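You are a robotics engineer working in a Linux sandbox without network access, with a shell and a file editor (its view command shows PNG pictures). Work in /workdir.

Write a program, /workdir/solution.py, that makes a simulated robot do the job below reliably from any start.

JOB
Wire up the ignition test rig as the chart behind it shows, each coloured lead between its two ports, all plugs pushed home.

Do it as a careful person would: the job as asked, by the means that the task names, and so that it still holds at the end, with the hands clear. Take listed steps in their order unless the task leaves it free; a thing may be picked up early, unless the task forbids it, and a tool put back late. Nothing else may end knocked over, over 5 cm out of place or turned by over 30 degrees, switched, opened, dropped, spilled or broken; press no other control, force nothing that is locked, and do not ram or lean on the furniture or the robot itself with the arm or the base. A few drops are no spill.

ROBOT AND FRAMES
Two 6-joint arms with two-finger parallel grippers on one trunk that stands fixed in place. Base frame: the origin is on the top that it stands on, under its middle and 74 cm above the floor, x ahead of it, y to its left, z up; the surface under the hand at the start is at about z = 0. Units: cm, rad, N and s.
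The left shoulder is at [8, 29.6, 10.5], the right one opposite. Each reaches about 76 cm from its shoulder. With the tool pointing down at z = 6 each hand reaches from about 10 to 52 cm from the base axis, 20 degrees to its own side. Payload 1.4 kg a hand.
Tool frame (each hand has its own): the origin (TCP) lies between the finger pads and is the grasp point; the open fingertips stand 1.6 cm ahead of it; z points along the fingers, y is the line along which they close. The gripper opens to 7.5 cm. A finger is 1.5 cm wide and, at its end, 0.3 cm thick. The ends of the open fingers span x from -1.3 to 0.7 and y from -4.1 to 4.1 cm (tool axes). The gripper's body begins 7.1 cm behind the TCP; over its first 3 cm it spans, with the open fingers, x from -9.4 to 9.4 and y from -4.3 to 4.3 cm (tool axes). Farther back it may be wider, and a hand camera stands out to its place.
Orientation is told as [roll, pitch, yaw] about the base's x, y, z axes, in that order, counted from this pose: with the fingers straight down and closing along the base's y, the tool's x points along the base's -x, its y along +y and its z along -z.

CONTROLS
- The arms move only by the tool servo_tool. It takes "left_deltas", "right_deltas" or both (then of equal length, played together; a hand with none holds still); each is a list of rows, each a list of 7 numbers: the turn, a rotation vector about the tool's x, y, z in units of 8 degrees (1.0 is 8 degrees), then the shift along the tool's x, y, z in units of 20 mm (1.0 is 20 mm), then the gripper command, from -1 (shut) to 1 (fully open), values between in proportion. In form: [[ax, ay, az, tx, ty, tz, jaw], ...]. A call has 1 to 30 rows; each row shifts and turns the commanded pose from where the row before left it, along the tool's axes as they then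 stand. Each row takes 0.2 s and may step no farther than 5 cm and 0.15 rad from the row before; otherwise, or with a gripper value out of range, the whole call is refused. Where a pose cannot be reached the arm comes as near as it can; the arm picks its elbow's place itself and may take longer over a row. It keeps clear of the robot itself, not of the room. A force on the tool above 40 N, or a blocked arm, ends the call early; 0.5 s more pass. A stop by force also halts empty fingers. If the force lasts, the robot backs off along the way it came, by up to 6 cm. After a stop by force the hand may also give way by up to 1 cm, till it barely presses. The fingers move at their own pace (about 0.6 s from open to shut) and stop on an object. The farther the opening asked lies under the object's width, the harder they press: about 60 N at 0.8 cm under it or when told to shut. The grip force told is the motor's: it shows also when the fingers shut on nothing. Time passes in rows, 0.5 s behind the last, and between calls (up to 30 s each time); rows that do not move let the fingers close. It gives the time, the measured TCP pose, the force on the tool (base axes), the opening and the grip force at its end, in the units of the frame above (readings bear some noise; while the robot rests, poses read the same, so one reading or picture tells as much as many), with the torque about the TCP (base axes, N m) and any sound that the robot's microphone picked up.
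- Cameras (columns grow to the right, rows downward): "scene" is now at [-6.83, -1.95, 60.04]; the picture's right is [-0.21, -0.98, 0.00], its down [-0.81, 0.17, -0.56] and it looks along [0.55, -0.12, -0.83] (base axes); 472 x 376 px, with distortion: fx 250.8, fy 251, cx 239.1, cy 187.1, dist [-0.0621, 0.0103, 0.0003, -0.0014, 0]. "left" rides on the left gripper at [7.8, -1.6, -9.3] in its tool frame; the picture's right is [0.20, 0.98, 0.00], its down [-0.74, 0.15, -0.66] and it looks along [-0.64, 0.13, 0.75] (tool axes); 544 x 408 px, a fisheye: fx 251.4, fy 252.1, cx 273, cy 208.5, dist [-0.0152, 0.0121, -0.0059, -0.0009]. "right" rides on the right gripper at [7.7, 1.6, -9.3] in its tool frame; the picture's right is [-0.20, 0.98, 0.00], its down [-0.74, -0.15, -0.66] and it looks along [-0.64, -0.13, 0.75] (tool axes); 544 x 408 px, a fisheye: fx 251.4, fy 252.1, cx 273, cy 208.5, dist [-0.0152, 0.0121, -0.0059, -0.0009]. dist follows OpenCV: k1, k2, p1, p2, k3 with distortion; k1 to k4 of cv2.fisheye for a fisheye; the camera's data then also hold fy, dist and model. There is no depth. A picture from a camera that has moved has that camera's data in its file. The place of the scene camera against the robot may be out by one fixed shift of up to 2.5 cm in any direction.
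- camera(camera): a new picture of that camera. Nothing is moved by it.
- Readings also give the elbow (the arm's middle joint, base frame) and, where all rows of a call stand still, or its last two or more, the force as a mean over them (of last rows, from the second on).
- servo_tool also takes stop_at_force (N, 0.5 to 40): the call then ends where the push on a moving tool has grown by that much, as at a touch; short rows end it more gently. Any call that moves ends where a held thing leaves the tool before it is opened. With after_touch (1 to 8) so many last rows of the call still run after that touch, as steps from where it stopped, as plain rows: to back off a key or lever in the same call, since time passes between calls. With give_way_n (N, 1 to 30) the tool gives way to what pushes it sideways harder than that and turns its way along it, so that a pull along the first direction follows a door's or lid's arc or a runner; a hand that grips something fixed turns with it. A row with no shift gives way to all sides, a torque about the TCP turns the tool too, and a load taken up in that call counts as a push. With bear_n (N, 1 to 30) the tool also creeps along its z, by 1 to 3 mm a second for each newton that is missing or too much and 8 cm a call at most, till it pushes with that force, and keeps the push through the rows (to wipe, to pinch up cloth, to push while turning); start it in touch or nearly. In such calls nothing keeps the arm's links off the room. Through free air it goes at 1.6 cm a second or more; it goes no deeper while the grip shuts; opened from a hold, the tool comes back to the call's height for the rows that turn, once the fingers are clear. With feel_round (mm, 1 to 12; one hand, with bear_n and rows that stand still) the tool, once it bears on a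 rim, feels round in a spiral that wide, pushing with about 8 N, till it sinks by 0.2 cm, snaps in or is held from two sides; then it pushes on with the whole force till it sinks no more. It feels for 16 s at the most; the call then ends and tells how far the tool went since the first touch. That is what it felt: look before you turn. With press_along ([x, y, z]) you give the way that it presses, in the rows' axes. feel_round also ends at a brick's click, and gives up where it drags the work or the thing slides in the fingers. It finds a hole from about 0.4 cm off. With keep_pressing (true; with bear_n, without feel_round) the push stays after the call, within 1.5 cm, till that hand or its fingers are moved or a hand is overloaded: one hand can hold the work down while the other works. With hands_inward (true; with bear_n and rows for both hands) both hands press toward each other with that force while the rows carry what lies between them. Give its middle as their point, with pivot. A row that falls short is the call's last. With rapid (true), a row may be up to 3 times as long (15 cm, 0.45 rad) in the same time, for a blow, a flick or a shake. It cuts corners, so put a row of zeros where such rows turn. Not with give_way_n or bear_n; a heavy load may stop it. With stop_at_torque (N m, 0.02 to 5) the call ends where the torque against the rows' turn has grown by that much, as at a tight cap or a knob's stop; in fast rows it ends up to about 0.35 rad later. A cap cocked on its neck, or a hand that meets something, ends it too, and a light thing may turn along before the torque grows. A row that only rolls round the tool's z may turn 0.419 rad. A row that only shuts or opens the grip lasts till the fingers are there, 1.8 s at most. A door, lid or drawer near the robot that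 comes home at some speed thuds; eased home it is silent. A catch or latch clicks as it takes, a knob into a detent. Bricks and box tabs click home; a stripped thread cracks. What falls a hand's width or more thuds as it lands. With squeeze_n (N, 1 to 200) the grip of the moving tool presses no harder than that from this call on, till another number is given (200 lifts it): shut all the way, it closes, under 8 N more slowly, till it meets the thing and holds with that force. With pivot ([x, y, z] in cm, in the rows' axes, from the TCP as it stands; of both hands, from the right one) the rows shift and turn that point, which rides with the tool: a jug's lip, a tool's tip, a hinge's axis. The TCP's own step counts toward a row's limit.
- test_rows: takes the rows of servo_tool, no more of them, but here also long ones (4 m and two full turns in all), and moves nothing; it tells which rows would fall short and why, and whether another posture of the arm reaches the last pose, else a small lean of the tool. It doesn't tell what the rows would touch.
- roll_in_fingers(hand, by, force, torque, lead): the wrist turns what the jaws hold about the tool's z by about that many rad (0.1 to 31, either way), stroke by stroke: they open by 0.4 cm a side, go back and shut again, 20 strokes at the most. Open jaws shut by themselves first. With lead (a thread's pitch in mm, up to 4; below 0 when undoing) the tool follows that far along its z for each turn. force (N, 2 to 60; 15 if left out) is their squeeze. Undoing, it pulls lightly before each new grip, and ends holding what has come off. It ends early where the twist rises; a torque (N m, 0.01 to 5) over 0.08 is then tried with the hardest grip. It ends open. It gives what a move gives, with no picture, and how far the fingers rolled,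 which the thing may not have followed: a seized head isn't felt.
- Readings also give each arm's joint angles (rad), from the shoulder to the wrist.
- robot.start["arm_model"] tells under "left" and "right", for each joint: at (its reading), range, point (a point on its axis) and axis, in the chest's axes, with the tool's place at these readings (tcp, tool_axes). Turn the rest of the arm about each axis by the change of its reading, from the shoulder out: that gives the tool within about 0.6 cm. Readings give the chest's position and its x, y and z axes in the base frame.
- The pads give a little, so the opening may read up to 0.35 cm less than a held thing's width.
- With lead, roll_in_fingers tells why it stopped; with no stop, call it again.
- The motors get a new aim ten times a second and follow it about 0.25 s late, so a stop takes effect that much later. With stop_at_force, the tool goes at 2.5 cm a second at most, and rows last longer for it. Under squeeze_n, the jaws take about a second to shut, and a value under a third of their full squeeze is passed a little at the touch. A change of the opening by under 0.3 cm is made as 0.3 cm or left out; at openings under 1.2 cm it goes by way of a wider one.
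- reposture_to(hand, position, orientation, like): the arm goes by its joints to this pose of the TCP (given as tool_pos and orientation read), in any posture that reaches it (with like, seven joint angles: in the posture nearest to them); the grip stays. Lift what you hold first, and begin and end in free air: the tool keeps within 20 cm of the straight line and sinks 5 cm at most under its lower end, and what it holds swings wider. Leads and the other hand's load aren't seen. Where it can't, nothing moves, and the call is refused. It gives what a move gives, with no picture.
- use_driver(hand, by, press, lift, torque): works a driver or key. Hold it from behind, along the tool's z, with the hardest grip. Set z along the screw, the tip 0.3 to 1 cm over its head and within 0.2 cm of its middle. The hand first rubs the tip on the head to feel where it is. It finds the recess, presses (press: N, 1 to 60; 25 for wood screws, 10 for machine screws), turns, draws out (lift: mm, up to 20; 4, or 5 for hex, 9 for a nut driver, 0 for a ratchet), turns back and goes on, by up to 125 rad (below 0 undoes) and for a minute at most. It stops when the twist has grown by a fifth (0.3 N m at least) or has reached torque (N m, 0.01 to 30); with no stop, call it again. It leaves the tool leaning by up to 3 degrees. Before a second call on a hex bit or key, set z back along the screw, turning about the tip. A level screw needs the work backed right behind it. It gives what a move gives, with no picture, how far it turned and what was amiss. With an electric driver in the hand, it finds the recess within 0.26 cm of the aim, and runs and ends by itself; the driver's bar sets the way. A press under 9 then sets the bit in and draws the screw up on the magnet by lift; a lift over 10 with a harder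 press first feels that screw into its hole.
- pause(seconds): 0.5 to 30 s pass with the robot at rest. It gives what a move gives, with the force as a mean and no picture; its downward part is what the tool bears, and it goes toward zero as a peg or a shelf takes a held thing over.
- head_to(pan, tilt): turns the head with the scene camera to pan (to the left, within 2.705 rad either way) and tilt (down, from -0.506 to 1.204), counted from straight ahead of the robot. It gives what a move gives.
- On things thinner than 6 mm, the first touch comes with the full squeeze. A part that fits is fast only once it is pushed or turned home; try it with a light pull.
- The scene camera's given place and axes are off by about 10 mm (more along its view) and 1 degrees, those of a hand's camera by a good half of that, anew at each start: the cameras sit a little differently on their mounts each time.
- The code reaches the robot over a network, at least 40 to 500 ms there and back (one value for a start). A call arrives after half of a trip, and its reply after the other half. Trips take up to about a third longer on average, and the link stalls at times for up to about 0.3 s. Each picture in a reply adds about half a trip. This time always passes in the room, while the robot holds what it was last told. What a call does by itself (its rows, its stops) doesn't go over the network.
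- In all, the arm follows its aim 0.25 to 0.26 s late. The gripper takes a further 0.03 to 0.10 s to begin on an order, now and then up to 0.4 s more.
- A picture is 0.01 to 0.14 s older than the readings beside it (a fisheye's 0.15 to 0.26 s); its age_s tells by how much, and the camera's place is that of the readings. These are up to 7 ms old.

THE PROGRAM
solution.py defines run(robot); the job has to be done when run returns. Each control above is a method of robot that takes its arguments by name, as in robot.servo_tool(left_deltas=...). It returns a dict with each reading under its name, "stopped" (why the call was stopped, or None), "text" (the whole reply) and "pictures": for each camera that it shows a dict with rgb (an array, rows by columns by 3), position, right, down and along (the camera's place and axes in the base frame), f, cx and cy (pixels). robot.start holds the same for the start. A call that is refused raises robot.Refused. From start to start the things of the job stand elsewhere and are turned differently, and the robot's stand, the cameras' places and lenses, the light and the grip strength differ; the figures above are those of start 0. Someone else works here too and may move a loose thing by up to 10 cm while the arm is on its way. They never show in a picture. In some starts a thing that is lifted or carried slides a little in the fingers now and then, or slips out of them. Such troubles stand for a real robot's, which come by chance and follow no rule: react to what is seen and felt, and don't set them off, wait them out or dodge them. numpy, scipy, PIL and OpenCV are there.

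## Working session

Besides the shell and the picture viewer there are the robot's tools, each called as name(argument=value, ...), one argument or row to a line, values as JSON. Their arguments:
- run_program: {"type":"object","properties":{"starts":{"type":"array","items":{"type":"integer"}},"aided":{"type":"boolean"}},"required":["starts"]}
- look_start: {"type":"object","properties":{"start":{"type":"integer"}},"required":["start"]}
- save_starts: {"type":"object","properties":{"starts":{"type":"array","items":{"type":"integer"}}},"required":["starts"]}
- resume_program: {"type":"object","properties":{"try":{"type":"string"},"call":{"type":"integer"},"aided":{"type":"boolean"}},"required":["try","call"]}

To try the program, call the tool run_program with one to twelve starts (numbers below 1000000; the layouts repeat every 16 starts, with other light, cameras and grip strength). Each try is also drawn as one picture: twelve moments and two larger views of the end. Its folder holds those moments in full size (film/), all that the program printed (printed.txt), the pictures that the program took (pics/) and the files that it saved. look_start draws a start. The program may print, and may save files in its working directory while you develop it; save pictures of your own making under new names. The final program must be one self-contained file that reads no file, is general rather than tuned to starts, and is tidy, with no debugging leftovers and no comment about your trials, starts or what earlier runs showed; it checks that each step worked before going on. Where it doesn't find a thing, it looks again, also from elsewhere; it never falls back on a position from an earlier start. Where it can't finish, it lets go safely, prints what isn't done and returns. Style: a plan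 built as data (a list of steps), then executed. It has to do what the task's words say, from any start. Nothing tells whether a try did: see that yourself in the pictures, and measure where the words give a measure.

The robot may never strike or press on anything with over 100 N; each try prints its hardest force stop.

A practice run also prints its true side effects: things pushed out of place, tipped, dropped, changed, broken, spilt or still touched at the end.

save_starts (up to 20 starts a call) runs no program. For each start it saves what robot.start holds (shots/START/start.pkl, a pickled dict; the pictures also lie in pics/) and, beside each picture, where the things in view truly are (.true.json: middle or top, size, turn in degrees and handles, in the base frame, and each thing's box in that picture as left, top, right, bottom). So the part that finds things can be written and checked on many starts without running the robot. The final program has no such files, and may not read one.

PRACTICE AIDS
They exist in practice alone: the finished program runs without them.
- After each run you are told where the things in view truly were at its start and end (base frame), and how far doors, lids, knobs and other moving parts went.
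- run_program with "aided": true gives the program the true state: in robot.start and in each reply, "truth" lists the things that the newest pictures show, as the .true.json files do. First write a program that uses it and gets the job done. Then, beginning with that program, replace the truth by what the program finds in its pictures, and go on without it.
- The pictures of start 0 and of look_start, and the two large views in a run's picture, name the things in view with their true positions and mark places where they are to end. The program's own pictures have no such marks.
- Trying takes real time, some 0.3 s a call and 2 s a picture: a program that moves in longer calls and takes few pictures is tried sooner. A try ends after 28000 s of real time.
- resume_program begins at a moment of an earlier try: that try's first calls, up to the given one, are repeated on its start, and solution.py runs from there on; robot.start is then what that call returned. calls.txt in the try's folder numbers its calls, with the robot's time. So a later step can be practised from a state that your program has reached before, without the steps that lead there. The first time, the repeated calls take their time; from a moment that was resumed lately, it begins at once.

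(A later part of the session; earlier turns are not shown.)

View /workdir/runs/037_start4037/film.png

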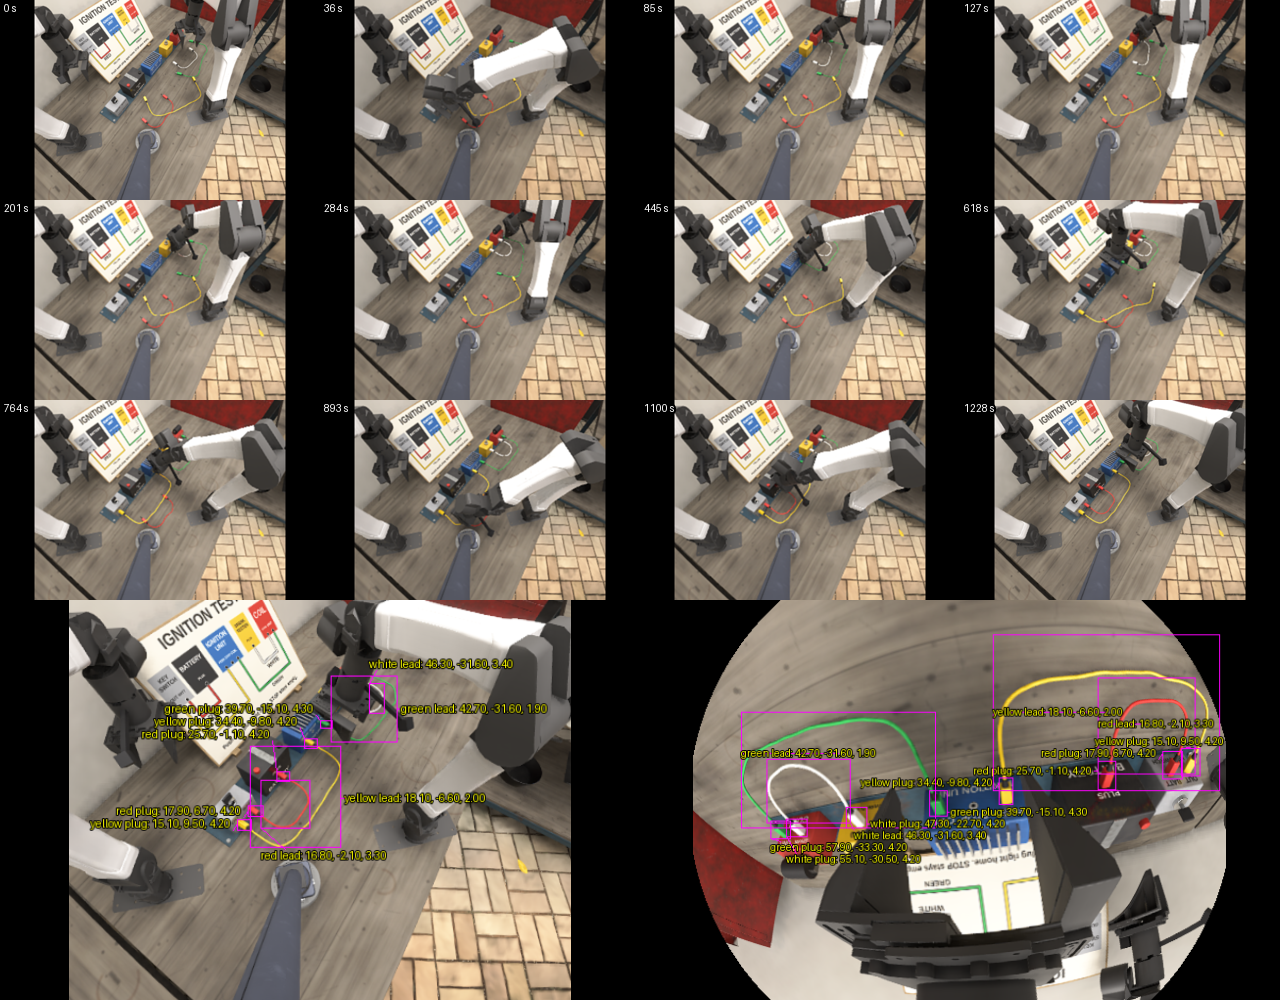

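View /workdir/runs/037_start4021/film.png

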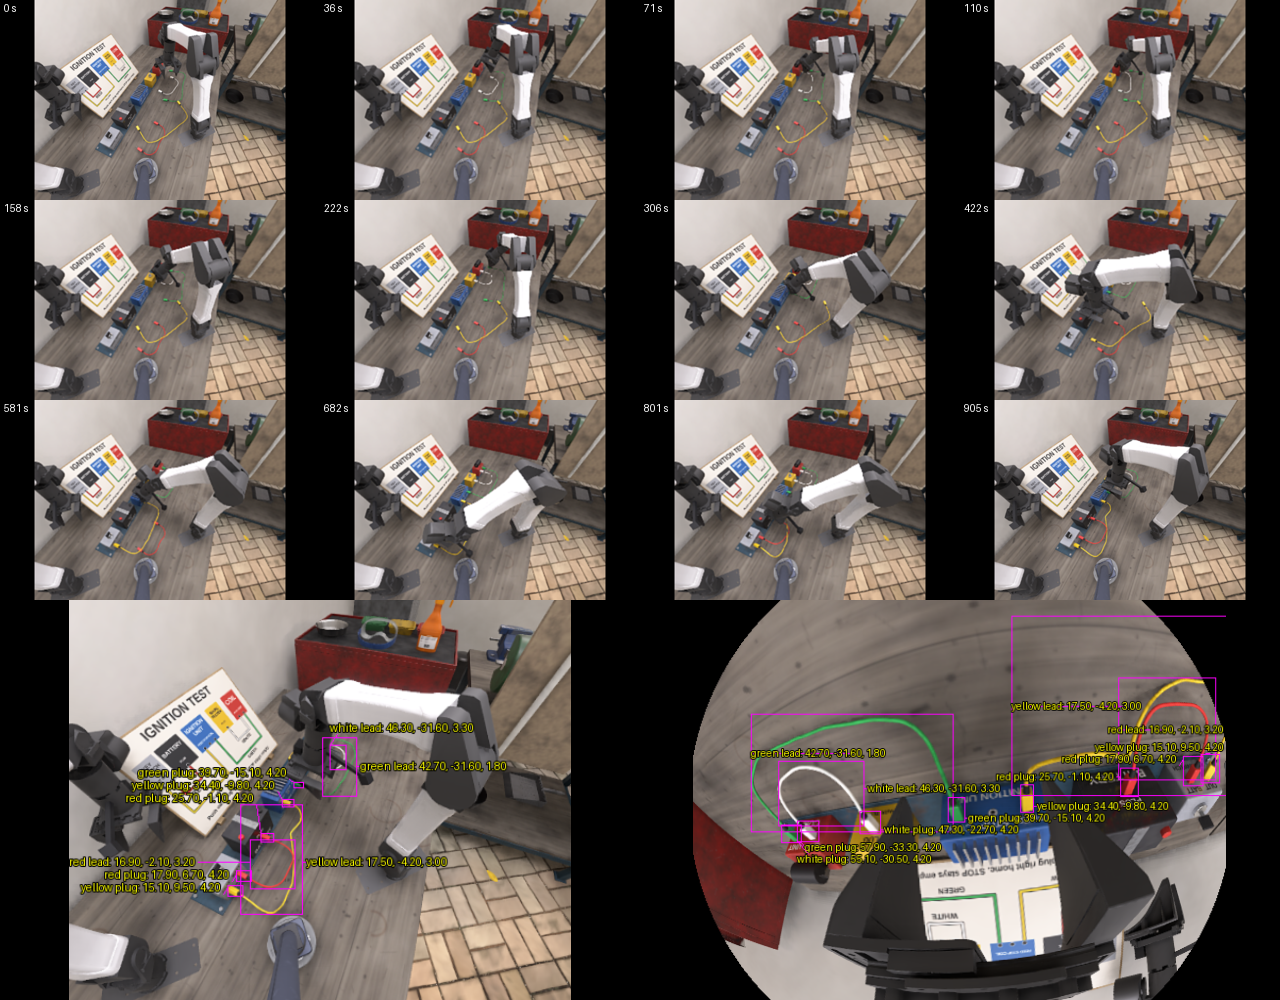

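```bash
cd /workdir/dev; grep -n -A14 'def sheet' *.py | head -40; sed -n 1,90p /workdir/solution.py
```

```text
sheet.py:8:def sheet(ims,cols,name,labels=None):
sheet.py-9-    ims=[np.ascontiguousarray(i) for i in ims]
sheet.py-10-    if labels is not None:
sheet.py-11-        for im,l in zip(ims,labels): cv2.putText(im,str(l),(4,18),0,0.6,(255,0,255),2)
sheet.py-12-    while len(ims)%cols: ims.append(np.zeros_like(ims[0]))
sheet.py-13-    cv2.imwrite('/workdir/view/'+name,np.vstack([np.hstack(ims[i:i+cols]) for i in range(0,len(ims),cols)])[:,:,::-1])
sheet.py-14-if __name__=='__main__':
sheet.py-15-    P=pics(sys.argv[1],sys.argv[5] if len(sys.argv)>5 else 'right')[int(sys.argv[2]):int(sys.argv[3])]
sheet.py-16-    sheet([p['rgb'][::-1,::-1] if p['model']=='fisheye' else p['rgb'] for _,p,_,_ in P],int(sys.argv[4]),'s.png',[p[0] for p in P])
"""Wire up the ignition test rig with the right arm.

Lengths are in cm, angles in rad unless a name says degrees. A pose is a 4 x 4 matrix. Things are
placed in the rig frame: its origin is on the bench under the STOP port, x runs to the right along
the fronts of the modules, y into them and z up. A plug's frame has its origin in the middle of the
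body and y along the pin.
"""
from collections import namedtuple
from contextlib import suppress

import cv2
import numpy as np
from scipy import ndimage, optimize
from scipy.spatial.transform import Rotation

# The chart: each lead with its two ports. STOP stays empty.
CHART = {
    "red": ("KEY BATT", "BATTERY PLUS"),
    "yellow": ("KEY OUT", "UNIT FEED"),
    "green": ("UNIT COIL", "COIL UNIT"),
    "white": ("COIL SPARK", "TESTER PLUG"),
}
PAIRS = [("white", "green"), ("red", "yellow")]  # an inner lead, and the one that runs around it
NEIGHBOUR = dict(PAIRS + [pair[::-1] for pair in PAIRS])

# The build of the rig, of a plug and of the fingers.
PORTS = {"KEY OUT": -31.0, "KEY BATT": -27.0, "BATTERY PLUS": -16.0, "UNIT FEED": -3.8,
         "UNIT STOP": 0.0, "UNIT COIL": 3.8, "TESTER PLUG": 14.5, "COIL SPARK": 25.5,
         "COIL UNIT": 29.5}
PORT_HEIGHT = 4.22
LABEL_HEIGHT = 1.7
Module = namedtuple("Module", "colour middle width top highest")
MODULES = [Module("grey", -29.0, 8.2, 7.0, 11.0), Module("black", -16.0, 11.0, 9.2, 10.2),
           Module("blue", 0.0, 11.8, 7.0, 8.2), Module("yellow", 14.5, 7.4, 7.0, 10.5),
           Module("red", 27.5, 8.2, 7.0, 11.0)]
MODULE_DEPTH = 7.0
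PLATE = 0.6  # the thickness of the plate under the modules
PLATE_EDGE = -1.0
BODY = np.array([0.6, 1.3, 0.6])  # half sizes
BODY_ROUNDING = 0.15
PIN_LENGTH = 1.4
SLEEVE_RADIUS = 0.37
FINGERTIP = np.array([0.5, 0, 1.6])  # the corner nearest to the camera, in the tool frame
FINGER_OUTLINES = np.array([  # wide open, as the hand's camera sees them
    [[-2.83, 3.75, -1.58], [-0.65, 3.71, 1.49], [0.5, 3.75, 1.6], [0.73, 3.93, 1.36],
     [0.84, 4.37, -1.45], [1.15, 5.51, -4.75]],
    [[-2.73, -3.74, -1.15], [-0.55, -3.74, 1.58], [0.5, -3.75, 1.6], [0.75, -3.86, 1.37],
     [1.16, -3.97, -1.78], [1.72, -4.75, -5.38]]])
WIDE, NARROW, SHUT = 7.5, 2.5, 0.0  # openings

RIGHT, AHEAD, UP = np.eye(3)


class Trouble(Exception):
    """A step did not work."""


# ---------------------------------------------------------------- geometry

def pose(position=(0, 0, 0), turn=(0, 0, 0)):
    """The pose at a position, turned by a rotation vector."""
    result = np.eye(4)
    result[:3, :3] = cv2.Rodrigues(np.array(turn, float))[0]
    result[:3, 3] = position
    return result


def inverse(frame):
    return np.linalg.inv(frame)


def place(frame, points):
    return np.asarray(points, float) @ frame[:3, :3].T + frame[:3, 3]


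def turn_of(matrix):
    return Rotation.from_matrix(matrix[:3, :3]).as_rotvec()


def nudged(frame, change):
    """A pose shifted and turned about its own origin, along the axes that it is given in."""
    result = pose(frame[:3, 3] + change[:3], change[3:6])
    result[:3, :3] = result[:3, :3] @ frame[:3, :3]
    return result


def shifted(frame, shift):
    return pose(shift) @ frame
```

View /workdir/view/s.png

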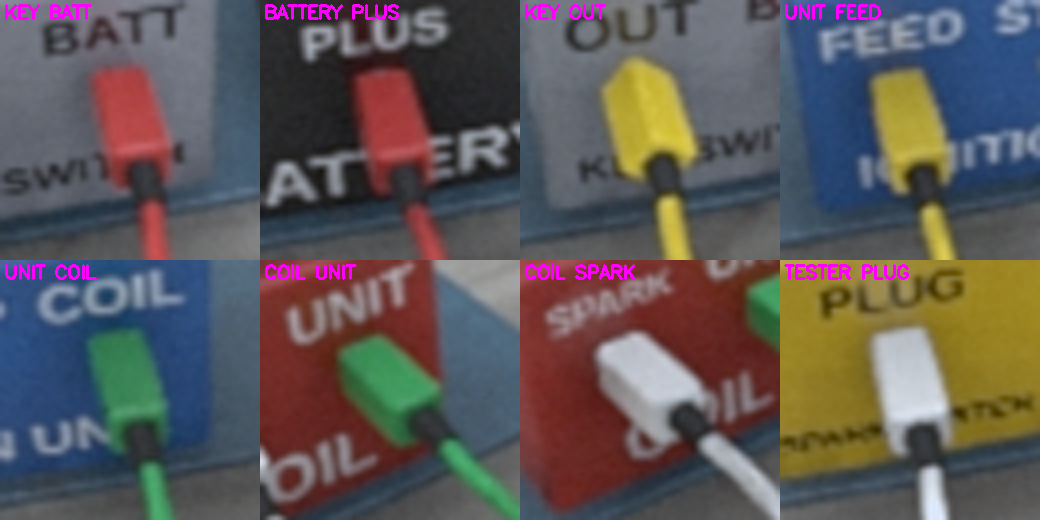

